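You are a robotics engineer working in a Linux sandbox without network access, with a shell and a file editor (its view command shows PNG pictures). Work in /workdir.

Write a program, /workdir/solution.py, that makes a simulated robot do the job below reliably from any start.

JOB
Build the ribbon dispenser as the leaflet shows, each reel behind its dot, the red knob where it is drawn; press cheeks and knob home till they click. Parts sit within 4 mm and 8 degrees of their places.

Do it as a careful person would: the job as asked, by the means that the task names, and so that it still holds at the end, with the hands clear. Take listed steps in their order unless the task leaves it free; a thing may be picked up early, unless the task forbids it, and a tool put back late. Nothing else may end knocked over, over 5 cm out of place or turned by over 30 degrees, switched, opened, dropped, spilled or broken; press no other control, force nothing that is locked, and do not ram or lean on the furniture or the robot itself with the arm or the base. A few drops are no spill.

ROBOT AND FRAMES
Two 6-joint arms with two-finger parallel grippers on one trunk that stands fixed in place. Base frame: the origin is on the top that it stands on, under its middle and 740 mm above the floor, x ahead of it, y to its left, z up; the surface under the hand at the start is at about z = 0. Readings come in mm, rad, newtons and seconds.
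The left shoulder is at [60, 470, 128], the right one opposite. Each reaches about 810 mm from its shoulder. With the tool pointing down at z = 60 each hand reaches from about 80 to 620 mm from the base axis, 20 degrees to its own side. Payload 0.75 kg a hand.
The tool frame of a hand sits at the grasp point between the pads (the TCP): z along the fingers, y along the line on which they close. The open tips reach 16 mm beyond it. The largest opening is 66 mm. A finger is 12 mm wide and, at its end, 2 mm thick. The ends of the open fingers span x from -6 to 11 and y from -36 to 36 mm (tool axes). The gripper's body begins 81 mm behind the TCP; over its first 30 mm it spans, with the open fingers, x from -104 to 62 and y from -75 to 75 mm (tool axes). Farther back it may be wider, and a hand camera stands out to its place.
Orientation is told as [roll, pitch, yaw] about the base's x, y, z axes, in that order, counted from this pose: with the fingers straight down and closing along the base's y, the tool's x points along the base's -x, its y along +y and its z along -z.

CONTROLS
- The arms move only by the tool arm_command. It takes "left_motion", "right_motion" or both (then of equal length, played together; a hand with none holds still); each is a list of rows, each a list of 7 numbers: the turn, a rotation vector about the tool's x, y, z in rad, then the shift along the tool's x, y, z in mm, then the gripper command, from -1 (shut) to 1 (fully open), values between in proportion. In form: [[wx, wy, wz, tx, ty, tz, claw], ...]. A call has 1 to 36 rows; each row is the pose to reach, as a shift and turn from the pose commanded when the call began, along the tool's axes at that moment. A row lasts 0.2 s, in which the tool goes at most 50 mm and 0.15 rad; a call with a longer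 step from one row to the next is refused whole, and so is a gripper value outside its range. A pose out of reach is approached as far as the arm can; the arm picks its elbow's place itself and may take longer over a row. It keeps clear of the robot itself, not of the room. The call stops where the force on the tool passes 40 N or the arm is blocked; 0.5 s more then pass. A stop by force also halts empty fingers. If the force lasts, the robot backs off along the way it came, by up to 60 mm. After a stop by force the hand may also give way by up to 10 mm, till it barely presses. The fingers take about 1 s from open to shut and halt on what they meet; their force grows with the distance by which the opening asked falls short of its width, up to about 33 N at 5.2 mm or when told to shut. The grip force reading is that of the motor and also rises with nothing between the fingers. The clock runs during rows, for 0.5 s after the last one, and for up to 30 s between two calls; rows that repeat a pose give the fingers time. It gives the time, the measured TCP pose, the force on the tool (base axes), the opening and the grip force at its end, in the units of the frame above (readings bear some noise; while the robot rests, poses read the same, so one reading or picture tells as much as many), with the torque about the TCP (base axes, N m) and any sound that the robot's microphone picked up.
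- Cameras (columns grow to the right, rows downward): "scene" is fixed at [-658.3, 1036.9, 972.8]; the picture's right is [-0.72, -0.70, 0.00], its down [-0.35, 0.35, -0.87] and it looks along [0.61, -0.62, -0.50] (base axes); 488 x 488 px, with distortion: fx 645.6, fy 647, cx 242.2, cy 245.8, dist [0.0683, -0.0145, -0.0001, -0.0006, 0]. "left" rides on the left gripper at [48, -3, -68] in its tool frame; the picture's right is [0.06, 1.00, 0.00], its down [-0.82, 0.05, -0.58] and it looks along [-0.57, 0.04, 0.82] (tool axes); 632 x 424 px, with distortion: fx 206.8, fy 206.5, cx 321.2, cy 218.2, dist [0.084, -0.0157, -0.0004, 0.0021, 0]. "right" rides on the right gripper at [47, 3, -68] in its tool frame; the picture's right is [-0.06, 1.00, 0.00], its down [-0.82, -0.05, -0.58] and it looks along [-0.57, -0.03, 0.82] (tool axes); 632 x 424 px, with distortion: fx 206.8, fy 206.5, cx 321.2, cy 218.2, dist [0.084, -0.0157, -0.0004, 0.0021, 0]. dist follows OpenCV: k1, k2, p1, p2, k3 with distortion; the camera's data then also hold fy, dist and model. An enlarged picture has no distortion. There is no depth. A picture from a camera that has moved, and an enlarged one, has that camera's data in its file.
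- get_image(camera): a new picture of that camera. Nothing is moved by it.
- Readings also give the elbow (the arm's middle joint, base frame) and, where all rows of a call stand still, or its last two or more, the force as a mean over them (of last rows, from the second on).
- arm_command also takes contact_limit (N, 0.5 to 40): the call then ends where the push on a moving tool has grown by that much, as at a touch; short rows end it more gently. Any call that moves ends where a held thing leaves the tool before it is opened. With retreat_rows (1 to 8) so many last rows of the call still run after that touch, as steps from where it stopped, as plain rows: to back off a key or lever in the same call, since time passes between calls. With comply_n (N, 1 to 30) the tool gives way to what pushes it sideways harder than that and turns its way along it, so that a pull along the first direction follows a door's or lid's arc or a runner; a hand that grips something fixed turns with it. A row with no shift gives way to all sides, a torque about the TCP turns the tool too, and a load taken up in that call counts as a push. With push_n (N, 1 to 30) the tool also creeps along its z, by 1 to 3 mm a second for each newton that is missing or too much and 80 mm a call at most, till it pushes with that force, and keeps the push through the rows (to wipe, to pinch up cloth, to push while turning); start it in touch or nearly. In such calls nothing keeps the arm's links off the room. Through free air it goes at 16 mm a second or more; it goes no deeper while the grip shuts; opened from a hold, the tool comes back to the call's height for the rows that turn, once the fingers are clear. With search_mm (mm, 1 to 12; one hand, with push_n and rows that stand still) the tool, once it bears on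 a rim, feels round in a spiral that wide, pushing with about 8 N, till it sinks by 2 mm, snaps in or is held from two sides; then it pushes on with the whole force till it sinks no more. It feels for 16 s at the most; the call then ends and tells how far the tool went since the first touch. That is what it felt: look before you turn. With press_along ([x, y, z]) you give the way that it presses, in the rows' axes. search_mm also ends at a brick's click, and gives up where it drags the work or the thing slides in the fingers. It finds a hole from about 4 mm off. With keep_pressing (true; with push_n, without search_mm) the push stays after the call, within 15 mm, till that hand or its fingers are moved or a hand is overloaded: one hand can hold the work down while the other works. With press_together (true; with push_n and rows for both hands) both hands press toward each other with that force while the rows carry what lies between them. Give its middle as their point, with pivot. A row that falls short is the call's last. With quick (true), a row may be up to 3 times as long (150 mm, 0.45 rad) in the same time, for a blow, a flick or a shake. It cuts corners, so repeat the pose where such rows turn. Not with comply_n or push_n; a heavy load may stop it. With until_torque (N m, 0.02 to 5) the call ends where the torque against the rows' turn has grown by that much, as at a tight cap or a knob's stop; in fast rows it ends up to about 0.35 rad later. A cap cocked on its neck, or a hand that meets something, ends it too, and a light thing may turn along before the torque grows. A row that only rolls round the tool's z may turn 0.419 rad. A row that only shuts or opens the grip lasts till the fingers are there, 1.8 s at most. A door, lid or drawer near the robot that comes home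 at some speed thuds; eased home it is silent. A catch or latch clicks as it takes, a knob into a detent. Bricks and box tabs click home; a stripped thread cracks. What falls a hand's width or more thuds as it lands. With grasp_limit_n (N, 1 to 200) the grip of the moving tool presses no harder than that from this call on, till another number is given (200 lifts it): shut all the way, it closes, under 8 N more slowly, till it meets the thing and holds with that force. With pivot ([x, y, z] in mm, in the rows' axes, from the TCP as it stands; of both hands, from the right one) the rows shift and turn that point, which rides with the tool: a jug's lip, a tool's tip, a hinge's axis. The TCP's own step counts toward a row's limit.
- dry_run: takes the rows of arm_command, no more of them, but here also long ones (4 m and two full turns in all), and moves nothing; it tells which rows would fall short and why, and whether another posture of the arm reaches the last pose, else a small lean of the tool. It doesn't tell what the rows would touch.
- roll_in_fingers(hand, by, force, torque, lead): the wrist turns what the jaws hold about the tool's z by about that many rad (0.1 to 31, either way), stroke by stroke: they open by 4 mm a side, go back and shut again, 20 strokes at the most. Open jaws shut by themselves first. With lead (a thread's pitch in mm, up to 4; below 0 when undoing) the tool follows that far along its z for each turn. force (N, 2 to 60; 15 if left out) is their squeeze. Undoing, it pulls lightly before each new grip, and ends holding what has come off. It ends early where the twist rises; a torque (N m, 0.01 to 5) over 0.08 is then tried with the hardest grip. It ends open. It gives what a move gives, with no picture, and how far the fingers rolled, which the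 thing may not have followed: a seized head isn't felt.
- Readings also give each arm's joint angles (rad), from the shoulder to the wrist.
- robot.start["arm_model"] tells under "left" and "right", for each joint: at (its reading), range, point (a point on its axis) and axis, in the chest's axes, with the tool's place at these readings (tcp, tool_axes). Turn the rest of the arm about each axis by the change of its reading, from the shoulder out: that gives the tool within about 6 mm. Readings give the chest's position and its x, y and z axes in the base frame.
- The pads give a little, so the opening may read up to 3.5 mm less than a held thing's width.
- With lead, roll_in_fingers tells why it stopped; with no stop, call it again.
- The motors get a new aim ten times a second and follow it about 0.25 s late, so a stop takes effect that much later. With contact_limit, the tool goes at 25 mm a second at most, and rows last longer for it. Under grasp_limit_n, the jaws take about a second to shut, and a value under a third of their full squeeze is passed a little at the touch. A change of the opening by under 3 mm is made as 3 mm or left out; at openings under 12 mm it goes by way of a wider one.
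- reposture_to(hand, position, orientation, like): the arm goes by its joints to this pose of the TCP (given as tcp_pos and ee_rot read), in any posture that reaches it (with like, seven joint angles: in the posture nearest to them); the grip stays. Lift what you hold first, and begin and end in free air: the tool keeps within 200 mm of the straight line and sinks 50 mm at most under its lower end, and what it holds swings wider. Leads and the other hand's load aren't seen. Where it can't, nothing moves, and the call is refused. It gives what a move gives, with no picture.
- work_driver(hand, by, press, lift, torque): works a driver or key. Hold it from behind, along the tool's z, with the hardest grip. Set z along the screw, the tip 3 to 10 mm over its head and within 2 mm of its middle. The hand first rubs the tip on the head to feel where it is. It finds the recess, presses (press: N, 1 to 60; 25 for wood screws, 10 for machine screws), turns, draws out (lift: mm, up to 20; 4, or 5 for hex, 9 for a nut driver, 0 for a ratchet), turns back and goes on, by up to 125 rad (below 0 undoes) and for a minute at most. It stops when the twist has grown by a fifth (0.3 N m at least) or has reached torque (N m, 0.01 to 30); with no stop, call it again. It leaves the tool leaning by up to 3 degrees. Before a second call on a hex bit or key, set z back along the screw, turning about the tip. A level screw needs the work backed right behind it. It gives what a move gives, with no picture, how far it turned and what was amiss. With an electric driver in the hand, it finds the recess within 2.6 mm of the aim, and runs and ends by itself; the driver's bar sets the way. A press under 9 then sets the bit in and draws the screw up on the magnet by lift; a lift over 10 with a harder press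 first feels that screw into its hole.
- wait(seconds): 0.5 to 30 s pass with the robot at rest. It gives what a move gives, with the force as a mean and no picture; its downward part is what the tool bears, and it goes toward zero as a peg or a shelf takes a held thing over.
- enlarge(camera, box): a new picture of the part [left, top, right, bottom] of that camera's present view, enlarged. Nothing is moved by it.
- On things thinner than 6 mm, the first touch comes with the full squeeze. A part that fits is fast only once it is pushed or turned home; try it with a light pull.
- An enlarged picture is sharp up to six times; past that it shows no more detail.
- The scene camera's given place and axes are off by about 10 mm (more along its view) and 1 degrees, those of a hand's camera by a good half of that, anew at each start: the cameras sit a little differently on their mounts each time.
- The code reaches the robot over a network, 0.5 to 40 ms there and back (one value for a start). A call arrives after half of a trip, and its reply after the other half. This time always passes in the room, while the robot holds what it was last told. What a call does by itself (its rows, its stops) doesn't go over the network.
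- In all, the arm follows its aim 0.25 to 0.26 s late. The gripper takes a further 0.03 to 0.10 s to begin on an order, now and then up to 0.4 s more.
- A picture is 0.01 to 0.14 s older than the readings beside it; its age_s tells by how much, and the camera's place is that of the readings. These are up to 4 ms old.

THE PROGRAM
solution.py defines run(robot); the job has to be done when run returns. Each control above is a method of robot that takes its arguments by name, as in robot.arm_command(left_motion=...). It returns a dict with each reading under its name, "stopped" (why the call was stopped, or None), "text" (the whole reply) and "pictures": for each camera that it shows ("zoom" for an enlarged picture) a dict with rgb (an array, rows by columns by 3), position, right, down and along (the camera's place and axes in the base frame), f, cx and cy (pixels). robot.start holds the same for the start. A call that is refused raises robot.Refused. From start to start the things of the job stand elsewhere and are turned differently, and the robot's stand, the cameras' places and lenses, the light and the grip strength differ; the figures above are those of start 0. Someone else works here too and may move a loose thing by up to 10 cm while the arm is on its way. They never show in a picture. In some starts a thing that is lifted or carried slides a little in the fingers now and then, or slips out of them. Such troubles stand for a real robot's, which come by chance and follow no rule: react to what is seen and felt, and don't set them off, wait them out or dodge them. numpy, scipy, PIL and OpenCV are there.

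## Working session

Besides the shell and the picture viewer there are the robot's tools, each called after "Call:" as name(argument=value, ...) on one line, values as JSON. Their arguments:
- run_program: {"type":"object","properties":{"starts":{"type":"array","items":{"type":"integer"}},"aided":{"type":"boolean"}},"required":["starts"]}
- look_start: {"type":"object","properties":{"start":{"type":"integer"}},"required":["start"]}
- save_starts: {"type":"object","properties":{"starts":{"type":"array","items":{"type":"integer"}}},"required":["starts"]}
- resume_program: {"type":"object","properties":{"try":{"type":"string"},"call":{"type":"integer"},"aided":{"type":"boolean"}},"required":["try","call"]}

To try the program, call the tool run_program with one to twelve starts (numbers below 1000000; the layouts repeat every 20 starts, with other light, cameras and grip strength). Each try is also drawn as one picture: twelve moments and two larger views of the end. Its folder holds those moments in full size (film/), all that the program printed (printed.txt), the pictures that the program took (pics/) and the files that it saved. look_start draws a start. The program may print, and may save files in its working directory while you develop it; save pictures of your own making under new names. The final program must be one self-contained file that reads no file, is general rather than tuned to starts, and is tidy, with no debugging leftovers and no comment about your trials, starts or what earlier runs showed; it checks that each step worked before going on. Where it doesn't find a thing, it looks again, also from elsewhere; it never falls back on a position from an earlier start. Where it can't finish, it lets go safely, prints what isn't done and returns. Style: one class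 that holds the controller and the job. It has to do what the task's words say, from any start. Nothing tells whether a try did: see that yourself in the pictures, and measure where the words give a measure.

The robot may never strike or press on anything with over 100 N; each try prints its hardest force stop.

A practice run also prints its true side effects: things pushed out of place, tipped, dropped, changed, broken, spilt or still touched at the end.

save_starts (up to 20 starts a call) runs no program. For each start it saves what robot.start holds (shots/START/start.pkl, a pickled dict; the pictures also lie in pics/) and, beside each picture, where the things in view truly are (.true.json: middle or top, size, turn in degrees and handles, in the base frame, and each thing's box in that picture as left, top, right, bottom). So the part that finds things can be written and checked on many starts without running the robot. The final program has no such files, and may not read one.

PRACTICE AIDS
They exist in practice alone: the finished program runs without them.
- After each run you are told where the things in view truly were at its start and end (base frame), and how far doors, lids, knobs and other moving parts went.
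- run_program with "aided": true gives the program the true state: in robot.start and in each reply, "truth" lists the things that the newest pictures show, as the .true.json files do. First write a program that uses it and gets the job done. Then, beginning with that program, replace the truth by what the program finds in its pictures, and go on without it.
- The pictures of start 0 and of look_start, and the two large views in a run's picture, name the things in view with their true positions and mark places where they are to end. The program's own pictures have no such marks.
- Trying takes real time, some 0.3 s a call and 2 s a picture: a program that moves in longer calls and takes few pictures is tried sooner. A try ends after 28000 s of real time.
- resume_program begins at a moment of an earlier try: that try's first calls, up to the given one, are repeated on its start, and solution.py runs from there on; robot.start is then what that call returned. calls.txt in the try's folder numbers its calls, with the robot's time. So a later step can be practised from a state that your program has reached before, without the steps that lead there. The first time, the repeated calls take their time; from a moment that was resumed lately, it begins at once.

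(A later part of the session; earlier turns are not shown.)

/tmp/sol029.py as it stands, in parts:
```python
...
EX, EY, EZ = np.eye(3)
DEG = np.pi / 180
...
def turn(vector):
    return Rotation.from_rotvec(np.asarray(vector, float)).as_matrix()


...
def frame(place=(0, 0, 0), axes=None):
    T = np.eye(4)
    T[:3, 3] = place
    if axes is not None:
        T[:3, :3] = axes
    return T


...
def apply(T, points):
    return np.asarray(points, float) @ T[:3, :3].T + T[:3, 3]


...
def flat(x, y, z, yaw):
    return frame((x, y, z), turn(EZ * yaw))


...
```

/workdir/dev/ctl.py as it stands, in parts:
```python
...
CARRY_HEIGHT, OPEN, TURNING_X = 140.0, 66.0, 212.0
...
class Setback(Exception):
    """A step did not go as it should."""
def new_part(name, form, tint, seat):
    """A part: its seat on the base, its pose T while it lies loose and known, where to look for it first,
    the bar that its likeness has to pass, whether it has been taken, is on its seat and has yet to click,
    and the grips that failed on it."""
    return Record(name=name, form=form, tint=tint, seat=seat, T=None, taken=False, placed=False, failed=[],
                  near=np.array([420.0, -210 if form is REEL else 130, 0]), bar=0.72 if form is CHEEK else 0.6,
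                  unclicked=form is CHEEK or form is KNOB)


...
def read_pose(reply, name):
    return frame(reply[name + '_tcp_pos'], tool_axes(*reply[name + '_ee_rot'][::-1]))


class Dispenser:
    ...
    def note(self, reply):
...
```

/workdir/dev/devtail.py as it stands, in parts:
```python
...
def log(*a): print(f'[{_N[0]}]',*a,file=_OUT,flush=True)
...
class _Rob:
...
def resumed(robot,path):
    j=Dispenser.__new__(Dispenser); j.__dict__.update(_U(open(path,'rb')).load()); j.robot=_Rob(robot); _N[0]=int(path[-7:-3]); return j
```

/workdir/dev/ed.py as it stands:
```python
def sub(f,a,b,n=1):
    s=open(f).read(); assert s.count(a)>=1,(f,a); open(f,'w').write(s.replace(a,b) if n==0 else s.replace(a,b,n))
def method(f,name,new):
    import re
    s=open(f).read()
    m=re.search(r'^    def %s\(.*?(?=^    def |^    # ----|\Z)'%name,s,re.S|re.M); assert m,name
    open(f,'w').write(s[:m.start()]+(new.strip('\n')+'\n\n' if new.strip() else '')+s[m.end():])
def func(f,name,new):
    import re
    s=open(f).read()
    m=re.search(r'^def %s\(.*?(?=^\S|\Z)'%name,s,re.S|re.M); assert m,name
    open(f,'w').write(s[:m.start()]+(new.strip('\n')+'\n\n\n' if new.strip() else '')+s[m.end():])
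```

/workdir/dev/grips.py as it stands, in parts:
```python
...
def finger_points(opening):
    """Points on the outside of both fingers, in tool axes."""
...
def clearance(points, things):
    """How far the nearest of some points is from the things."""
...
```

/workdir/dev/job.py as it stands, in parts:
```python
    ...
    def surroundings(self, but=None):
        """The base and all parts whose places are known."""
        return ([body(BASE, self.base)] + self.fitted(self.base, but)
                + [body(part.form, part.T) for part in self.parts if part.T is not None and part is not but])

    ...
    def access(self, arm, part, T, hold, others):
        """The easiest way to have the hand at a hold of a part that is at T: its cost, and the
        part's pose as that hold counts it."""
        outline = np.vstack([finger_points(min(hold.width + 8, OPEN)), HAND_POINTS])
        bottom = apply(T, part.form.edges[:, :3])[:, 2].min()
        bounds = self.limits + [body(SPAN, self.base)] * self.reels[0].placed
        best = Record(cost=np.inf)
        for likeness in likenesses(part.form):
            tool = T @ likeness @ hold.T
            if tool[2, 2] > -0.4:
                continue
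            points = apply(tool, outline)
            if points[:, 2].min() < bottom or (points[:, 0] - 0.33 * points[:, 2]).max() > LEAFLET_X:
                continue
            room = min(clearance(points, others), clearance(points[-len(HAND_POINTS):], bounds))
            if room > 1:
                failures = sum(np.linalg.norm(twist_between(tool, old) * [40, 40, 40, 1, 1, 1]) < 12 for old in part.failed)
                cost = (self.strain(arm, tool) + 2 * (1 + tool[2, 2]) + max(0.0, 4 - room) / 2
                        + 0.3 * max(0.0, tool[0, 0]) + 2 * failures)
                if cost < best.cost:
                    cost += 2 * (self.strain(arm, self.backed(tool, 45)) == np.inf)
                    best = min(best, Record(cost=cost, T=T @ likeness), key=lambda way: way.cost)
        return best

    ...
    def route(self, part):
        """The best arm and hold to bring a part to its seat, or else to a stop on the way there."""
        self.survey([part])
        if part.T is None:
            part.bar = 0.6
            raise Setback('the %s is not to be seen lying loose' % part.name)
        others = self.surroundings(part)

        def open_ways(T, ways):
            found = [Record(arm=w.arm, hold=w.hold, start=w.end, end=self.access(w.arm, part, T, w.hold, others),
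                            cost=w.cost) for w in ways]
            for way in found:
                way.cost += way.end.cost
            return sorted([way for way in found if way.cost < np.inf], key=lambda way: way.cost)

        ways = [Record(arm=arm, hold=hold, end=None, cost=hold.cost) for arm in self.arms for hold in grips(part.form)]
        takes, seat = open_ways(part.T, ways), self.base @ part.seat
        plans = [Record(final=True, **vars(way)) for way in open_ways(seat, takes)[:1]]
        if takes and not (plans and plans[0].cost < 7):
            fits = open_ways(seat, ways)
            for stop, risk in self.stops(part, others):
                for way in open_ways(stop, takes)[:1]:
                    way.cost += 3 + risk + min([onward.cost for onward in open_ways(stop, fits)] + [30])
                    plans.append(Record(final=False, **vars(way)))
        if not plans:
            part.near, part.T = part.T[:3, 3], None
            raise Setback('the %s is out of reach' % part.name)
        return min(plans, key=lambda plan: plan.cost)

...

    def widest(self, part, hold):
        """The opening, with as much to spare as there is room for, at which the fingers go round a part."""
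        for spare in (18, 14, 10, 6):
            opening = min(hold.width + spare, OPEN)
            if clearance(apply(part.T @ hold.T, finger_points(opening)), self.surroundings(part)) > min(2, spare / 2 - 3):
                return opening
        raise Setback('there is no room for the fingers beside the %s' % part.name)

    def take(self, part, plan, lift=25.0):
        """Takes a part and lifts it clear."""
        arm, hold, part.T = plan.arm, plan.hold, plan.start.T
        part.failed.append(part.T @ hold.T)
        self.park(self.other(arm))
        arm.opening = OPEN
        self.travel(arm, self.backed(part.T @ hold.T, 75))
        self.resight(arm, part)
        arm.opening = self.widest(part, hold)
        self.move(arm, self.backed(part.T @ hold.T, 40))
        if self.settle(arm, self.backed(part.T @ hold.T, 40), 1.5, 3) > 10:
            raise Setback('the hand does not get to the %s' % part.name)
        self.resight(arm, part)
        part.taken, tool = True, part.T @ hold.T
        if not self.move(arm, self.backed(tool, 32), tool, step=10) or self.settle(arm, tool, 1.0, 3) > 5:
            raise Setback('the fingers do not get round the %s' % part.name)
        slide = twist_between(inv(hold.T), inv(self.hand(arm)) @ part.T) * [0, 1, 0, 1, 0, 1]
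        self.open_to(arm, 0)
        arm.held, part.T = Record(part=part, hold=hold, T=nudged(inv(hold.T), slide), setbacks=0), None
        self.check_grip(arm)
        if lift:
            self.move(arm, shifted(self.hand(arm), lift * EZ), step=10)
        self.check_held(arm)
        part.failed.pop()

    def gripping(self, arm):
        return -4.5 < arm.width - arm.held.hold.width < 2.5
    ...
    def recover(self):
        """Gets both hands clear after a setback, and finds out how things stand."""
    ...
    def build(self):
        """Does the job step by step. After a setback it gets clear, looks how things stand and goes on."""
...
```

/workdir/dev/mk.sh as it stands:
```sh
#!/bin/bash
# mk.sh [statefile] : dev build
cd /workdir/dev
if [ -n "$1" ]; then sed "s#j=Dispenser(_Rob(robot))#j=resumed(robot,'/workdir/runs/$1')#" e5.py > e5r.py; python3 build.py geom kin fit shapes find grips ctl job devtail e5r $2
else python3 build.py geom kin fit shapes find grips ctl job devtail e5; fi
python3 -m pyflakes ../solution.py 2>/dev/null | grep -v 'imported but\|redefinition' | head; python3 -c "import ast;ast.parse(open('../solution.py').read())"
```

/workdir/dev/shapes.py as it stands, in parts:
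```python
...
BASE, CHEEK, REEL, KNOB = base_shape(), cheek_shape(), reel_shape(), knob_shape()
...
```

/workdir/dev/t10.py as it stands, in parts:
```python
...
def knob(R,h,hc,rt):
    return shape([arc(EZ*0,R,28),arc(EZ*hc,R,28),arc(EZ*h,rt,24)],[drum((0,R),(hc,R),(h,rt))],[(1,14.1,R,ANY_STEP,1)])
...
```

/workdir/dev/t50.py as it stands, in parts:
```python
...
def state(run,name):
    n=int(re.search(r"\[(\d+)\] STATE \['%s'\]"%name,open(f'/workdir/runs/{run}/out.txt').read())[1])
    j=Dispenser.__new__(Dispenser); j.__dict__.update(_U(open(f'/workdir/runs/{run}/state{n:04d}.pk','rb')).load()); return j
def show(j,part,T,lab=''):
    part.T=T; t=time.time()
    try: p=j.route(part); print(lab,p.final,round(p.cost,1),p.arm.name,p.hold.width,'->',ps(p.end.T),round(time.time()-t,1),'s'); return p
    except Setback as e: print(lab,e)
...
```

```bash
cd /workdir/dev && python3 - <<'E'
from ed import *
sub('ctl.py','''    """A part: its seat on the base, its pose T while it lies loose and known, where to look for it first,
    the bar that its likeness has to pass, whether it has been taken, is on its seat and has yet to click,
    and the grips that failed on it."""''','''    """A part: its seat on the base, its pose T while it lies loose and known, where to look for it first,
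    the bar that its likeness has to pass, whether it has been taken, is on its seat and has yet to click,
    the grips that failed on it, and by how much (mm) the fingers may brush what lies next to it."""''')
sub('ctl.py','''                  unclicked=form is CHEEK or form is KNOB)''','''                  unclicked=form is CHEEK or form is KNOB, brush=0.0)''')
sub('job.py','''            if room > 1:
''','''            if room > 1 - part.brush * (T is part.T):
''')
sub('job.py','''            part.near, part.T = part.T[:3, 3], None
            raise Setback('the %s is out of reach' % part.name)''','''            part.near, part.T, part.brush = part.T[:3, 3], None, min(part.brush + 2, 4)
            raise Setback('the %s is out of reach' % part.name)''')
method('job.py','widest','''
    def widest(self, part, hold):
        """The opening, with as much to spare as there is room for, at which the fingers go round a part."""
        for spare, least in ((18, 2), (14, 2), (10, 2), (6, -part.brush)):
            opening = min(hold.width + spare, OPEN)
            if clearance(apply(part.T @ hold.T, finger_points(opening)), self.surroundings(part)) > least:
                return opening
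        raise Setback('there is no room for the fingers beside the %s' % part.name)
''')
sub('job.py','''        part.failed.pop()
''','''        part.failed.pop()
        part.brush = 0.0
''')
sub('devtail.py',"j.robot=_Rob(robot);","j.robot=_Rob(robot); [vars(p).setdefault('brush',0.0) for p in j.parts];")
E
./mk.sh; sed -i "s/load()); return j/load()); [vars(p).setdefault('brush',0.0) for p in j.parts]; return j/" t50.py; cat > t51.py <<'E'
from t50 import *
j=state('042_start105','knob')
for b in (2,4):
  for x in (309,307):
    for yaw in (45,135):
        j.knob.brush=b; show(j,j.knob,flat(x+2,-39,0,yaw*DEG)@frame((-10.5,0,12),turn(EY*90*DEG)),f'{b} lying {x} {yaw}')
E
python3 t51.py
cat > e15.py <<'E'
#<<
def run(robot):
    j=resumed(robot,'/workdir/runs/042_start105/state0377.pk'); j.note(robot.start)
    for a in j.arms: a.adrift=True; a.aim=read_pose(robot.start,a.name); a.opening=OPEN
    j.knob.taken=True; j.knob.near=np.array([315,-40,12.])
    try: j.recover(); j.build()
    except Exception: log(_tb.format_exc()); print('FAILED')
E
python3 build.py geom kin fit shapes find grips ctl job devtail e5 e15
```

```text
2 lying 309 45 True 2.6 right 24 -> (247.8,-107.3,48.2) z[-0.01 -1.    0.  ] yaw -179.8 0.2 s
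2 lying 309 135 True 6.1 right 24 -> (247.8,-107.3,48.2) z[-0.01 -1.    0.  ] yaw -179.8 0.2 s
2 lying 307 45 True 3.1 right 24 -> (247.8,-107.3,48.2) z[-0.01 -1.    0.  ] yaw -179.8 0.1 s
2 lying 307 135 the knob is out of reach
4 lying 309 45 True 2.6 right 24 -> (247.8,-107.3,48.2) z[-0.01 -1.    0.  ] yaw -179.8 0.2 s
4 lying 309 135 True 3.9 right 24 -> (247.8,-107.3,48.2) z[-0.01 -1.    0.  ] yaw -179.8 0.3 s
4 lying 307 45 True 3.1 right 24 -> (247.8,-107.3,48.2) z[-0.01 -1.    0.  ] yaw -179.8 0.3 s
4 lying 307 135 True 6.5 right 24 -> (247.8,-107.3,48.2) z[-0.01 -1.    0.  ] yaw -179.8 0.2 s
```

Call:
resume_program(try="041_start105", call=457)

```text
start 105: the program ran to its end; ended at 1017 s after 123 calls; force stops 0; side effects: none; picture: runs/043_start105/film.png
truly, at the start (base frame, mm): dispenser base middle [224.0, -116.0, 14.0], turned 92.0 degrees; satin reel middle [421.0, -168.0, 36.0], turned 180.0 degrees; satin reel middle [421.0, -56.0, 36.0], turned 180.0 degrees; satin reel middle [421.0, -224.0, 36.0], turned 180.0 degrees; satin reel middle [421.0, -112.0, 36.0], turned 180.0 degrees; dispenser rod middle [384.0, 191.0, 27.0], turned 0.0 degrees; end cheek middle [463.0, 170.0, 39.0], turned -90.0 degrees; end cheek middle [463.0, 95.0, 39.0], turned -90.0 degrees; rod knob middle [482.0, 346.0, 14.0], turned -82.0 degrees; reel rack middle [420.0, -140.0, 8.0], turned -90.0 degrees; parts board middle [430.0, 190.0, 14.0], turned -90.0 degrees; dispenser leaflet middle [628.0, -19.0, 133.0], turned -88.0 degrees
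truly, at the end (base frame, mm): dispenser base middle [243.0, 2.0, 14.0], turned -90.0 degrees; satin reel middle [247.0, 65.0, 48.0], turned 0.0 degrees; satin reel middle [247.0, 23.0, 48.0], turned 180.0 degrees; satin reel middle [246.0, -19.0, 48.0], turned 180.0 degrees; satin reel middle [246.0, -60.0, 48.0], turned -179.0 degrees; dispenser rod middle [247.0, 7.0, 47.0], turned 0.0 degrees; end cheek middle [247.0, 104.0, 39.0], turned 90.0 degrees; end cheek middle [246.0, -100.0, 39.0], turned -90.0 degrees; rod knob middle [247.0, -116.0, 47.0], turned 180.0 degrees; teal t-shirt middle [331.0, 573.0, 36.0], its own corners (two of the hem, then the upper outer ends) [[335.0, 494.0, 5.0], [327.0, 566.0, 5.0], [429.0, 622.0, 5.0], [254.0, 518.0, 5.0]], the middle of its top edge [354.0, 657.0, 9.0], 20% lying open; checked napkin middle [309.0, -584.0, 20.0], its own corners [[237.0, -535.0, 1.0], [278.0, -643.0, 1.0], [277.0, -620.0, 38.0], [365.0, -463.0, 3.0]], 22% lying open; washing tub middle [340.0, 570.0, 35.0], turned 0.0 degrees; parts board middle [429.0, 191.0, 14.0], turned -90.0 degrees; reel rack middle [420.0, -140.0, 8.0], turned -90.0 degrees
Setback: the knob is not where it was.
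The ribbon dispenser is built.
```

```bash
cd /workdir/runs; grep -v '  fit ' 043_start105/out.txt | grep 'spot\|resight\|plan\|SETB\|held knob\|heard' | head -24 | cut -c1-170 | sed 's/  */ /g'
```

```text
[385] > spot right
[387] spot knob False 0.55 81 (313.3,-42.6,5.8) z[-0.39 0.2 0.9 ] yaw 150.9
[387] spot knob True 0.47 81 (303.7,-41.8,21.0) z[-0.16 0.01 0.99] yaw 0.1
[388] spot knob False 0.23 17 (263.8,83.6,19.9) z[ 0.86 0.51 -0.01] yaw -148.3
[388] spot knob True 0.18 34 (275.1,67.1,37.6) z[-0.44 0.24 0.86] yaw 149.9
[390] > spot left
[392] spot knob False 0.2 8 (260.3,55.3,12.9) z[0.42 0.01 0.91] yaw 0.6
[392] spot knob True 0.3 35 (275.3,54.0,18.1) z[ 0.98 -0.03 0.19] yaw 48.9
[393] spot knob False 0.71 81 (311.8,-40.7,5.1) z[-0.31 -0.04 0.95] yaw -176.6
[393] spot knob True 0.68 82 (310.6,-38.5,8.7) z[-0.27 -0.04 0.96] yaw -8.7
[393] plan knob True 0.95 right 24 (313.5,-40.9,24.2) z[-0.29 -0. -0.96] yaw -176.0 (245.7,-123.8,55.8) z[-0.09 0.82 -0.57] yaw -104.1
[396] resight 0.4 [-0.28 0.09 -0.35 1.3 -0.09 0.29]
[396] resight 0.39 [-0.28 0.11 -0.35 1.27 -0.09 0.23]
[396] !! resight right knob the knob is not where it was
[396] SETBACK the knob is not where it was
[408] > spot right
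[410] spot knob False 0.88 88 (309.2,-51.3,14.4) z[0.01 1. 0.02] yaw 90.6
[410] plan knob False 7.96 right 21.0 (312.3,-41.1,23.6) z[-0. 0.02 -1. ] yaw 179.4 (240.0,-191.5,20.3) z[ 0. 0.17 -0.98] yaw 90.0
[412] resight 0.84 [-0.2 -0.01 1.02 0.1 0.91 -2.61]
[412] < resight right knob (309.3,-50.4,11.8) z[-0.01 1. 0.02] yaw -88.5
[414] resight 0.76 [ 0.3 0. 0.01 0.45 -0.24 -1.01]
[414] resight 0.76 [ 0.3 0. 0.01 0.45 -0.24 -1.01]
[414] < resight right knob (309.7,-50.7,10.7) z[-0.01 1. 0.03] yaw -88.7
[421] held knob 0.83 [-0. 0. -0.26 1.04 0.87 -1.41]
```

```bash
cd /workdir/dev && python3 final.py && cp ../solution.py bak6/final_c.py && cp geom.py kin.py fit.py shapes.py find.py grips.py ctl.py job.py devtail.py bak6/ && tail -4 ../solution.py
```

```text
unused def run
unused def __init__
2113 lines; longest 125 over 125: 0 []


def run(robot):
    Dispenser(robot).build()
```

Call:
run_program(starts=[110,111,112,113,114,115,116,117,118,119])

```text
start 110: the program ran to its end; ended at 764 s after 465 calls; force stops 0; side effects: none; picture: runs/044_start110/film.png
truly, at the start (base frame, mm): dispenser base middle [240.0, -81.0, 14.0], turned 102.0 degrees; satin reel middle [421.0, -318.0, 36.0], turned -180.0 degrees; satin reel middle [421.0, -206.0, 36.0], turned -180.0 degrees; satin reel middle [421.0, -374.0, 36.0], turned -180.0 degrees; satin reel middle [421.0, -262.0, 36.0], turned -180.0 degrees; dispenser rod middle [384.0, 41.0, 27.0], turned 0.0 degrees; end cheek middle [463.0, 20.0, 39.0], turned -90.0 degrees; end cheek middle [463.0, -55.0, 39.0], turned -90.0 degrees; rod knob middle [483.0, 167.0, 19.0], turned -48.0 degrees; reel rack middle [420.0, -290.0, 8.0], turned -90.0 degrees; parts board middle [430.0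, 40.0, 14.0], turned -90.0 degrees; dispenser leaflet middle [621.0, -256.0, 133.0], turned -92.0 degrees; teal t-shirt middle [330.0, 423.0, 36.0], its own corners (two of the hem, then the upper outer ends) [[335.0, 344.0, 5.0], [327.0, 416.0, 5.0], [429.0, 472.0, 5.0], [254.0, 368.0, 5.0]], the middle of its top edge [354.0, 507.0, 9.0], 20% lying open; washing tub middle [340.0, 420.0, 35.0], turned 0.0 degrees
truly, at the end (base frame, mm): dispenser base middle [257.0, -95.0, 14.0], turned -90.0 degrees; satin reel middle [260.0, -33.0, 48.0], turned 180.0 degrees; satin reel middle [260.0, -73.0, 48.0], turned 180.0 degrees; satin reel middle [259.0, -117.0, 48.0], turned 180.0 degrees; satin reel middle [260.0, -159.0, 48.0], turned 180.0 degrees; dispenser rod middle [261.0, -91.0, 47.0], turned 0.0 degrees; end cheek middle [261.0, 7.0, 39.0], turned -90.0 degrees; end cheek middle [260.0, -197.0, 39.0], turned -90.0 degrees; rod knob middle [261.0, -214.0, 47.0], turned 180.0 degrees; teal t-shirt middle [330.0, 423.0, 36.0], its own corners (two of the hem, then the upper outer ends) [[335.0, 344.0, 5.0], [327.0, 416.0, 5.0], [429.0, 472.0, 5.0], [254.0, 368.0, 5.0]], the middle of its top edge [354.0, 507.0, 9.0], 20% lying open; washing tub middle [340.0, 420.0, 35.0], turned 0.0 degrees; reel rack middle [420.0, -290.0, 8.0], turned -90.0 degrees; checked napkin middle [309.0, -733.0, 20.0], its own corners [[237.0, -684.0, 1.0], [278.0, -793.0, 1.0], [277.0, -769.0, 38.0], [365.0, -613.0, 3.0]], 22% lying open; dispenser leaflet middle [621.0, -256.0, 133.0], turned -92.0 degrees
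The ribbon dispenser is built.

start 111: the program ran to its end; ended at 770 s after 470 calls; force stops 0; side effects: none; picture: runs/044_start111/film.png
truly, at the start (base frame, mm): dispenser base middle [277.0, -35.0, 14.0], turned -83.0 degrees; satin reel middle [421.0, -168.0, 36.0], turned -180.0 degrees; satin reel middle [421.0, -56.0, 36.0], turned -180.0 degrees; satin reel middle [421.0, -224.0, 36.0], turned -180.0 degrees; satin reel middle [421.0, -112.0, 36.0], turned -180.0 degrees; dispenser rod middle [384.0, 191.0, 27.0], turned 0.0 degrees; end cheek middle [463.0, 170.0, 39.0], turned -90.0 degrees; end cheek middle [463.0, 95.0, 39.0], turned -90.0 degrees; rod knob middle [469.0, 291.0, 19.0], turned -80.0 degrees; reel rack middle [420.0, -140.0, 8.0], turned -90.0 degrees; parts board middle [430.0, 190.0, 14.0], turned -90.0 degrees; dispenser leaflet middle [626.0, 7.0, 133.0], turned -89.0 degrees; teal t-shirt middle [330.0, 573.0, 36.0], its own corners (two of the hem, then the upper outer ends) [[335.0, 494.0, 5.0], [327.0, 566.0, 5.0], [429.0, 622.0, 5.0], [254.0, 518.0, 5.0]], the middle of its top edge [353.0, 657.0, 9.0], 20% lying open
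truly, at the end (base frame, mm): dispenser base middle [233.0, 4.0, 14.0], turned -89.0 degrees; satin reel middle [236.0, 67.0, 48.0], turned -179.0 degrees; satin reel middle [238.0, 26.0, 48.0], turned -179.0 degrees; satin reel middle [236.0, -17.0, 48.0], turned -179.0 degrees; satin reel middle [237.0, -60.0, 48.0], turned -179.0 degrees; dispenser rod middle [237.0, 7.0, 47.0], turned 1.0 degrees; end cheek middle [235.0, 106.0, 39.0], turned -89.0 degrees; end cheek middle [238.0, -98.0, 39.0], turned -89.0 degrees; rod knob middle [239.0, -116.0, 47.0], turned -179.0 degrees; checked napkin middle [309.0, -583.0, 20.0], its own corners [[237.0, -534.0, 1.0], [278.0, -643.0, 1.0], [277.0, -619.0, 38.0], [365.0, -463.0, 3.0]], 22% lying open; washing tub middle [340.0, 570.0, 35.0], turned 0.0 degrees; parts board middle [429.0, 190.0, 14.0], turned -90.0 degrees; reel rack middle [420.0, -140.0, 8.0], turned -90.0 degrees
The ribbon dispenser is built.

start 112: the program ran to its end; ended at 736 s after 462 calls; force stops 0; side effects: none; picture: runs/044_start112/film.png
truly, at the start (base frame, mm): dispenser base middle [224.0, 39.0, 14.0], turned -86.0 degrees; satin reel middle [421.0, -218.0, 36.0], turned -180.0 degrees; satin reel middle [421.0, -106.0, 36.0], turned -180.0 degrees; satin reel middle [421.0, -274.0, 36.0], turned -180.0 degrees; satin reel middle [421.0, -162.0, 36.0], turned -180.0 degrees; dispenser rod middle [388.0, 140.0, 27.0], turned 0.0 degrees; end cheek middle [467.0, 119.0, 39.0], turned -90.0 degrees; end cheek middle [468.0, 44.0, 39.0], turned -90.0 degrees; rod knob middle [466.0, 240.0, 19.0], turned -56.0 degrees; parts board middle [434.0, 139.0, 14.0], turned -90.0 degrees; reel rack middle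 [420.0, -190.0, 8.0], turned -90.0 degrees; dispenser leaflet middle [630.0, -39.0, 133.0], turned -89.0 degrees; teal t-shirt middle [330.0, 523.0, 36.0], its own corners (two of the hem, then the upper outer ends) [[335.0, 444.0, 5.0], [327.0, 516.0, 5.0], [429.0, 572.0, 5.0], [254.0, 468.0, 5.0]], the middle of its top edge [353.0, 607.0, 9.0], 20% lying open; washing tub middle [340.0, 520.0, 35.0], turned 0.0 degrees
truly, at the end (base frame, mm): dispenser base middle [243.0, -35.0, 14.0], turned -91.0 degrees; satin reel middle [250.0, 29.0, 48.0], turned 179.0 degrees; satin reel middle [247.0, -14.0, 48.0], turned 179.0 degrees; satin reel middle [246.0, -55.0, 48.0], turned 179.0 degrees; satin reel middle [245.0, -97.0, 48.0], turned 179.0 degrees; dispenser rod middle [248.0, -32.0, 47.0], turned -1.0 degrees; end cheek middle [249.0, 67.0, 39.0], turned -91.0 degrees; end cheek middle [245.0, -137.0, 39.0], turned -91.0 degrees; rod knob middle [245.0, -154.0, 47.0], turned -1.0 degrees; teal t-shirt middle [330.0, 523.0, 36.0], its own corners (two of the hem, then the upper outer ends) [[335.0, 444.0, 5.0], [327.0, 516.0, 5.0], [429.0, 572.0, 5.0], [254.0, 468.0, 5.0]], the middle of its top edge [353.0, 607.0, 9.0], 20% lying open; washing tub middle [340.0, 520.0, 35.0], turned 0.0 degrees; checked napkin middle [309.0, -633.0, 20.0], its own corners [[237.0, -584.0, 1.0], [278.0, -693.0, 1.0], [277.0, -669.0, 38.0], [365.0, -513.0, 3.0]], 22% lying open; reel rack middle [420.0, -190.0, 8.0], turned -90.0 degrees; parts board middle [434.0, 140.0, 14.0], turned -89.0 degrees
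The ribbon dispenser is built.

start 113: the program ran to its end; ended at 765 s after 463 calls; force stops 0; side effects: none; picture: runs/044_start113/film.png
truly, at the start (base frame, mm): dispenser base middle [253.0, -42.0, 14.0], turned -102.0 degrees; satin reel middle [421.0, -218.0, 36.0], turned 180.0 degrees; satin reel middle [421.0, -106.0, 36.0], turned 180.0 degrees; satin reel middle [421.0, -274.0, 36.0], turned 180.0 degrees; satin reel middle [421.0, -162.0, 36.0], turned 180.0 degrees; dispenser rod middle [384.0, 141.0, 27.0], turned 0.0 degrees; end cheek middle [463.0, 120.0, 39.0], turned -90.0 degrees; end cheek middle [463.0, 45.0, 39.0], turned -90.0 degrees; rod knob middle [461.0, 222.0, 19.0], turned 75.0 degrees; parts board middle [430.0, 140.0, 14.0], turned -90.0 degrees; reel rack middle [420.0, -190.0, 8.0], turned -90.0 degrees; dispenser leaflet middle [623.0, -50.0, 133.0], turned -88.0 degrees; teal t-shirt middle [331.0, 523.0, 36.0], its own corners (two of the hem, then the upper outer ends) [[335.0, 444.0, 5.0], [327.0, 516.0, 5.0], [429.0, 572.0, 5.0], [254.0, 468.0, 5.0]], the middle of its top edge [354.0, 607.0, 9.0], 20% lying open; washing tub middle [340.0, 520.0, 35.0], turned 0.0 degrees
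truly, at the end (base frame, mm): dispenser base middle [242.0, -24.0, 14.0], turned -91.0 degrees; satin reel middle [247.0, 39.0, 48.0], turned -1.0 degrees; satin reel middle [245.0, -3.0, 48.0], turned 179.0 degrees; satin reel middle [244.0, -45.0, 48.0], turned 179.0 degrees; satin reel middle [243.0, -88.0, 48.0], turned 179.0 degrees; dispenser rod middle [246.0, -21.0, 47.0], turned -1.0 degrees; end cheek middle [247.0, 78.0, 39.0], turned 89.0 degrees; end cheek middle [244.0, -126.0, 39.0], turned -91.0 degrees; rod knob middle [244.0, -144.0, 47.0], turned 179.0 degrees; teal t-shirt middle [331.0, 523.0, 36.0], its own corners (two of the hem, then the upper outer ends) [[335.0, 444.0, 5.0], [327.0, 516.0, 5.0], [429.0, 572.0, 5.0], [254.0, 468.0, 5.0]], the middle of its top edge [354.0, 607.0, 9.0], 20% lying open; washing tub middle [340.0, 520.0, 35.0], turned 0.0 degrees; checked napkin middle [309.0, -634.0, 20.0], its own corners [[237.0, -585.0, 1.0], [278.0, -693.0, 1.0], [277.0, -670.0, 38.0], [365.0, -513.0, 3.0]], 22% lying open; reel rack middle [420.0, -190.0, 8.0], turned -90.0 degrees; parts board middle [429.0, 141.0, 14.0], turned -90.0 degrees
The ribbon dispenser is built.

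start 114: the program ran to its end; ended at 718 s after 445 calls; force stops 0; side effects: none; picture: runs/044_start114/film.png
truly, at the start (base frame, mm): dispenser base middle [244.0, -75.0, 14.0], turned -104.0 degrees; satin reel middle [421.0, -318.0, 36.0], turned 180.0 degrees; satin reel middle [421.0, -206.0, 36.0], turned 180.0 degrees; satin reel middle [421.0, -374.0, 36.0], turned 180.0 degrees; satin reel middle [421.0, -262.0, 36.0], turned 180.0 degrees; dispenser rod middle [384.0, 41.0, 27.0], turned 0.0 degrees; end cheek middle [463.0, 20.0, 39.0], turned -90.0 degrees; end cheek middle [463.0, -55.0, 39.0], turned -90.0 degrees; rod knob middle [461.0, 173.0, 19.0], turned -129.0 degrees; reel rack middle [420.0, -290.0, 8.0], turned -90.0 degrees; parts board middle [430.0, 40.0, 14.0], turned -90.0 degrees; dispenser leaflet middle [618.0, -81.0, 133.0], turned -91.0 degrees; teal t-shirt middle [331.0, 423.0, 36.0], its own corners (two of the hem, then the upper outer ends) [[335.0, 344.0, 5.0], [327.0, 416.0, 5.0], [429.0, 472.0, 5.0], [254.0, 368.0, 5.0]], the middle of its top edge [354.0, 507.0, 9.0], 20% lying open; washing tub middle [340.0, 420.0, 35.0], turned 0.0 degrees
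truly, at the end (base frame, mm): dispenser base middle [244.0, -87.0, 14.0], turned -91.0 degrees; satin reel middle [250.0, -24.0, 48.0], turned 179.0 degrees; satin reel middle [248.0, -65.0, 48.0], turned 179.0 degrees; satin reel middle [247.0, -108.0, 48.0], turned 179.0 degrees; satin reel middle [246.0, -152.0, 48.0], turned 179.0 degrees; dispenser rod middle [248.0, -84.0, 47.0], turned -1.0 degrees; end cheek middle [249.0, 15.0, 39.0], turned -91.0 degrees; end cheek middle [246.0, -189.0, 39.0], turned -91.0 degrees; rod knob middle [246.0, -206.0, 47.0], turned 179.0 degrees; teal t-shirt middle [331.0, 423.0, 36.0], its own corners (two of the hem, then the upper outer ends) [[335.0, 344.0, 5.0], [327.0, 416.0, 5.0], [429.0, 472.0, 5.0], [254.0, 368.0, 5.0]], the middle of its top edge [354.0, 507.0, 9.0], 20% lying open; washing tub middle [340.0, 420.0, 35.0], turned 0.0 degrees; reel rack middle [420.0, -290.0, 8.0], turned -90.0 degrees; checked napkin middle [309.0, -734.0, 20.0], its own corners [[237.0, -685.0, 1.0], [278.0, -793.0, 1.0], [277.0, -770.0, 38.0], [365.0, -613.0, 3.0]], 22% lying open
The ribbon dispenser is built.

start 115: the program ran to its end; ended at 867 s after 491 calls; force stops 0; side effects: none; picture: runs/044_start115/film.png
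truly, at the start (base frame, mm): dispenser base middle [229.0, -47.0, 14.0], turned 76.0 degrees; satin reel middle [421.0, -168.0, 36.0], turned -180.0 degrees; satin reel middle [421.0, -56.0, 36.0], turned -180.0 degrees; satin reel middle [421.0, -224.0, 36.0], turned -180.0 degrees; satin reel middle [421.0, -112.0, 36.0], turned -180.0 degrees; dispenser rod middle [384.0, 191.0, 27.0], turned 0.0 degrees; end cheek middle [463.0, 170.0, 39.0], turned -90.0 degrees; end cheek middle [463.0, 95.0, 39.0], turned -90.0 degrees; rod knob middle [465.0, 321.0, 19.0], turned 32.0 degrees; reel rack middle [420.0, -140.0, 8.0], turned -90.0 degrees; parts board middle [430.0, 190.0, 14.0], turned -90.0 degrees; dispenser leaflet middle [623.0, 4.0, 133.0], turned -87.0 degrees
truly, at the end (base frame, mm): dispenser base middle [240.0, 9.0, 14.0], turned -90.0 degrees; satin reel middle [243.0, 71.0, 48.0], turned 0.0 degrees; satin reel middle [245.0, 30.0, 48.0], turned 180.0 degrees; satin reel middle [243.0, -13.0, 48.0], turned -180.0 degrees; satin reel middle [244.0, -55.0, 48.0], turned 180.0 degrees; dispenser rod middle [244.0, 12.0, 47.0], turned 0.0 degrees; end cheek middle [243.0, 111.0, 39.0], turned 90.0 degrees; end cheek middle [244.0, -93.0, 39.0], turned -90.0 degrees; rod knob middle [244.0, -110.0, 47.0], turned 0.0 degrees; teal t-shirt middle [330.0, 573.0, 36.0], its own corners (two of the hem, then the upper outer ends) [[335.0, 494.0, 5.0], [327.0, 566.0, 5.0], [429.0, 622.0, 5.0], [254.0, 518.0, 5.0]], the middle of its top edge [353.0, 657.0, 9.0], 20% lying open; checked napkin middle [309.0, -583.0, 20.0], its own corners [[237.0, -534.0, 1.0], [278.0, -643.0, 1.0], [277.0, -619.0, 38.0], [365.0, -463.0, 3.0]], 22% lying open; washing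 tub middle [340.0, 570.0, 35.0], turned 0.0 degrees; parts board middle [430.0, 192.0, 14.0], turned -90.0 degrees; reel rack middle [420.0, -140.0, 8.0], turned -90.0 degrees
The ribbon dispenser is built.

start 116: the program ran to its end; ended at 829 s after 490 calls; force stops 0; side effects: none; picture: runs/044_start116/film.png
truly, at the start (base frame, mm): dispenser base middle [224.0, -20.0, 14.0], turned 79.0 degrees; satin reel middle [421.0, -218.0, 36.0], turned 180.0 degrees; satin reel middle [421.0, -106.0, 36.0], turned 180.0 degrees; satin reel middle [421.0, -274.0, 36.0], turned 180.0 degrees; satin reel middle [421.0, -162.0, 36.0], turned 180.0 degrees; dispenser rod middle [384.0, 141.0, 27.0], turned 0.0 degrees; end cheek middle [463.0, 120.0, 39.0], turned -90.0 degrees; end cheek middle [463.0, 45.0, 39.0], turned -90.0 degrees; rod knob middle [461.0, 248.0, 19.0], turned 102.0 degrees; parts board middle [430.0, 140.0, 14.0], turned -90.0 degrees; reel rack middle [420.0, -190.0, 8.0], turned -90.0 degrees; dispenser leaflet middle [622.0, -45.0, 133.0], turned -93.0 degrees; teal t-shirt middle [331.0, 523.0, 36.0], its own corners (two of the hem, then the upper outer ends) [[335.0, 444.0, 5.0], [327.0, 516.0, 5.0], [429.0, 572.0, 5.0], [254.0, 468.0, 5.0]], the middle of its top edge [354.0, 607.0, 9.0], 20% lying open; washing tub middle [340.0, 520.0, 35.0], turned 0.0 degrees
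truly, at the end (base frame, mm): dispenser base middle [239.0, -28.0, 14.0], turned -92.0 degrees; satin reel middle [246.0, 34.0, 48.0], turned 178.0 degrees; satin reel middle [244.0, -8.0, 48.0], turned 178.0 degrees; satin reel middle [242.0, -48.0, 48.0], turned 178.0 degrees; satin reel middle [240.0, -91.0, 48.0], turned 179.0 degrees; dispenser rod middle [244.0, -25.0, 47.0], turned -1.0 degrees; end cheek middle [246.0, 74.0, 39.0], turned 89.0 degrees; end cheek middle [240.0, -130.0, 39.0], turned -91.0 degrees; rod knob middle [241.0, -147.0, 47.0], turned 179.0 degrees; teal t-shirt middle [331.0, 523.0, 36.0], its own corners (two of the hem, then the upper outer ends) [[335.0, 444.0, 5.0], [327.0, 516.0, 5.0], [429.0, 572.0, 5.0], [254.0, 468.0, 5.0]], the middle of its top edge [354.0, 607.0, 9.0], 20% lying open; washing tub middle [340.0, 520.0, 35.0], turned 0.0 degrees; checked napkin middle [309.0, -634.0, 20.0], its own corners [[237.0, -585.0, 1.0], [278.0, -693.0, 1.0], [277.0, -670.0, 38.0], [365.0, -513.0, 3.0]], 22% lying open; reel rack middle [420.0, -190.0, 8.0], turned -90.0 degrees; parts board middle [429.0, 141.0, 14.0], turned -90.0 degrees
The ribbon dispenser is built.

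start 117: the program ran to its end; ended at 793 s after 473 calls; force stops 0; side effects: none; picture: runs/044_start117/film.png
truly, at the start (base frame, mm): dispenser base middle [285.0, -221.0, 14.0], turned 92.0 degrees; satin reel middle [421.0, -268.0, 36.0], turned -180.0 degrees; satin reel middle [421.0, -156.0, 36.0], turned -180.0 degrees; satin reel middle [421.0, -324.0, 36.0], turned -180.0 degrees; satin reel middle [421.0, -212.0, 36.0], turned -180.0 degrees; dispenser rod middle [384.0, 91.0, 27.0], turned 0.0 degrees; end cheek middle [463.0, 70.0, 39.0], turned -90.0 degrees; end cheek middle [463.0, -5.0, 39.0], turned -90.0 degrees; rod knob middle [463.0, 155.0, 19.0], turned 90.0 degrees; parts board middle [430.0, 90.0, 14.0], turned -90.0 degrees; reel rack middle [420.0, -240.0, 8.0], turned -90.0 degrees; dispenser leaflet middle [620.0, -74.0, 133.0], turned -90.0 degrees; teal t-shirt middle [330.0, 473.0, 36.0], its own corners (two of the hem, then the upper outer ends) [[335.0, 394.0, 5.0], [327.0, 466.0, 5.0], [429.0, 522.0, 5.0], [254.0, 418.0, 5.0]], the middle of its top edge [353.0, 557.0, 9.0], 20% lying open; washing tub middle [340.0, 470.0, 35.0], turned 0.0 degrees
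truly, at the end (base frame, mm): dispenser base middle [248.0, -62.0, 14.0], turned -89.0 degrees; satin reel middle [251.0, 1.0, 48.0], turned -179.0 degrees; satin reel middle [250.0, -42.0, 48.0], turned -179.0 degrees; satin reel middle [251.0, -83.0, 48.0], turned -179.0 degrees; satin reel middle [252.0, -125.0, 48.0], turned -179.0 degrees; dispenser rod middle [252.0, -59.0, 47.0], turned 1.0 degrees; end cheek middle [249.0, 40.0, 39.0], turned -89.0 degrees; end cheek middle [253.0, -164.0, 39.0], turned -88.0 degrees; rod knob middle [254.0, -182.0, 47.0], turned -179.0 degrees; teal t-shirt middle [330.0, 473.0, 36.0], its own corners (two of the hem, then the upper outer ends) [[335.0, 394.0, 5.0], [327.0, 466.0, 5.0], [429.0, 522.0, 5.0], [254.0, 418.0, 5.0]], the middle of its top edge [353.0, 557.0, 9.0], 20% lying open; washing tub middle [340.0, 470.0, 35.0], turned 0.0 degrees; reel rack middle [420.0, -240.0, 8.0], turned -90.0 degrees; checked napkin middle [309.0, -683.0, 20.0], its own corners [[237.0, -634.0, 1.0], [278.0, -743.0, 1.0], [277.0, -719.0, 38.0], [365.0, -563.0, 3.0]], 22% lying open; parts board middle [433.0, 94.0, 14.0], turned -91.0 degrees
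The ribbon dispenser is built.

start 118: the program ran to its end; ended at 804 s after 479 calls; force stops 0; side effects: none; picture: runs/044_start118/film.png
truly, at the start (base frame, mm): dispenser base middle [261.0, -53.0, 14.0], turned 108.0 degrees; satin reel middle [421.0, -168.0, 36.0], turned -180.0 degrees; satin reel middle [421.0, -56.0, 36.0], turned -180.0 degrees; satin reel middle [421.0, -224.0, 36.0], turned -180.0 degrees; satin reel middle [421.0, -112.0, 36.0], turned -180.0 degrees; dispenser rod middle [384.0, 191.0, 27.0], turned 0.0 degrees; end cheek middle [463.0, 170.0, 39.0], turned -90.0 degrees; end cheek middle [463.0, 95.0, 39.0], turned -90.0 degrees; rod knob middle [470.0, 310.0, 19.0], turned 94.0 degrees; parts board middle [430.0, 190.0, 14.0], turned -90.0 degrees; reel rack middle [420.0, -140.0, 8.0], turned -90.0 degrees; dispenser leaflet middle [631.0, -6.0, 133.0], turned -89.0 degrees; teal t-shirt middle [330.0, 573.0, 36.0], its own corners (two of the hem, then the upper outer ends) [[335.0, 494.0, 5.0], [327.0, 566.0, 5.0], [429.0, 622.0, 5.0], [254.0, 518.0, 5.0]], the middle of its top edge [353.0, 657.0, 9.0], 20% lying open; washing tub middle [340.0, 570.0, 35.0], turned 0.0 degrees
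truly, at the end (base frame, mm): dispenser base middle [239.0, 5.0, 14.0], turned -89.0 degrees; satin reel middle [241.0, 69.0, 48.0], turned 2.0 degrees; satin reel middle [243.0, 27.0, 48.0], turned -179.0 degrees; satin reel middle [242.0, -17.0, 48.0], turned -179.0 degrees; satin reel middle [243.0, -57.0, 48.0], turned -179.0 degrees; dispenser rod middle [242.0, 9.0, 47.0], turned 1.0 degrees; end cheek middle [240.0, 107.0, 39.0], turned 91.0 degrees; end cheek middle [244.0, -97.0, 39.0], turned -89.0 degrees; rod knob middle [245.0, -113.0, 47.0], turned -179.0 degrees; teal t-shirt middle [330.0, 573.0, 36.0], its own corners (two of the hem, then the upper outer ends) [[335.0, 494.0, 5.0], [327.0, 566.0, 5.0], [429.0, 622.0, 5.0], [254.0, 518.0, 5.0]], the middle of its top edge [353.0, 657.0, 9.0], 20% lying open; washing tub middle [340.0, 570.0, 35.0], turned 0.0 degrees; checked napkin middle [309.0, -583.0, 20.0], its own corners [[237.0, -534.0, 1.0], [278.0, -643.0, 1.0], [277.0, -619.0, 38.0], [365.0, -463.0, 3.0]], 22% lying open; parts board middle [429.0, 190.0, 14.0], turned -90.0 degrees; reel rack middle [420.0, -140.0, 8.0], turned -90.0 degrees
The ribbon dispenser is built.

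start 119: the program ran to its end; ended at 707 s after 427 calls; force stops 0; side effects: none; picture: runs/044_start119/film.png
truly, at the start (base frame, mm): dispenser base middle [235.0, -258.0, 14.0], turned 2.0 degrees; satin reel middle [421.0, -318.0, 36.0], turned -180.0 degrees; satin reel middle [421.0, -206.0, 36.0], turned -180.0 degrees; satin reel middle [421.0, -374.0, 36.0], turned -180.0 degrees; satin reel middle [421.0, -262.0, 36.0], turned -180.0 degrees; dispenser rod middle [374.0, 33.0, 27.0], turned 0.0 degrees; end cheek middle [453.0, 12.0, 39.0], turned -90.0 degrees; end cheek middle [453.0, -63.0, 39.0], turned -90.0 degrees; rod knob middle [471.0, 135.0, 19.0], turned -29.0 degrees; parts board middle [420.0, 32.0, 14.0], turned -90.0 degrees; reel rack middle [420.0, -290.0, 8.0], turned -90.0 degrees; dispenser leaflet middle [624.0, -152.0, 133.0], turned -88.0 degrees; teal t-shirt middle [330.0, 423.0, 36.0], its own corners (two of the hem, then the upper outer ends) [[335.0, 344.0, 5.0], [327.0, 416.0, 5.0], [429.0, 472.0, 5.0], [254.0, 368.0, 5.0]], the middle of its top edge [354.0, 507.0, 9.0], 20% lying open; washing tub middle [340.0, 420.0, 35.0], turned 0.0 degrees
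truly, at the end (base frame, mm): dispenser base middle [230.0, -94.0, 14.0], turned -89.0 degrees; satin reel middle [233.0, -30.0, 48.0], turned -179.0 degrees; satin reel middle [232.0, -72.0, 48.0], turned -179.0 degrees; satin reel middle [233.0, -114.0, 48.0], turned -179.0 degrees; satin reel middle [234.0, -157.0, 48.0], turned -179.0 degrees; dispenser rod middle [234.0, -89.0, 47.0], turned 1.0 degrees; end cheek middle [231.0, 8.0, 39.0], turned -89.0 degrees; end cheek middle [235.0, -196.0, 39.0], turned -89.0 degrees; rod knob middle [236.0, -212.0, 47.0], turned -179.0 degrees; teal t-shirt middle [330.0, 423.0, 36.0], its own corners (two of the hem, then the upper outer ends) [[335.0, 344.0, 5.0], [327.0, 416.0, 5.0], [429.0, 472.0, 5.0], [254.0, 368.0, 5.0]], the middle of its top edge [354.0, 507.0, 9.0], 20% lying open; washing tub middle [340.0, 420.0, 35.0], turned 0.0 degrees; reel rack middle [420.0, -290.0, 8.0], turned -90.0 degrees; checked napkin middle [309.0, -733.0, 20.0], its own corners [[237.0, -684.0, 1.0], [278.0, -793.0, 1.0], [277.0, -769.0, 38.0], [365.0, -613.0, 3.0]], 22% lying open
The ribbon dispenser is built.
```

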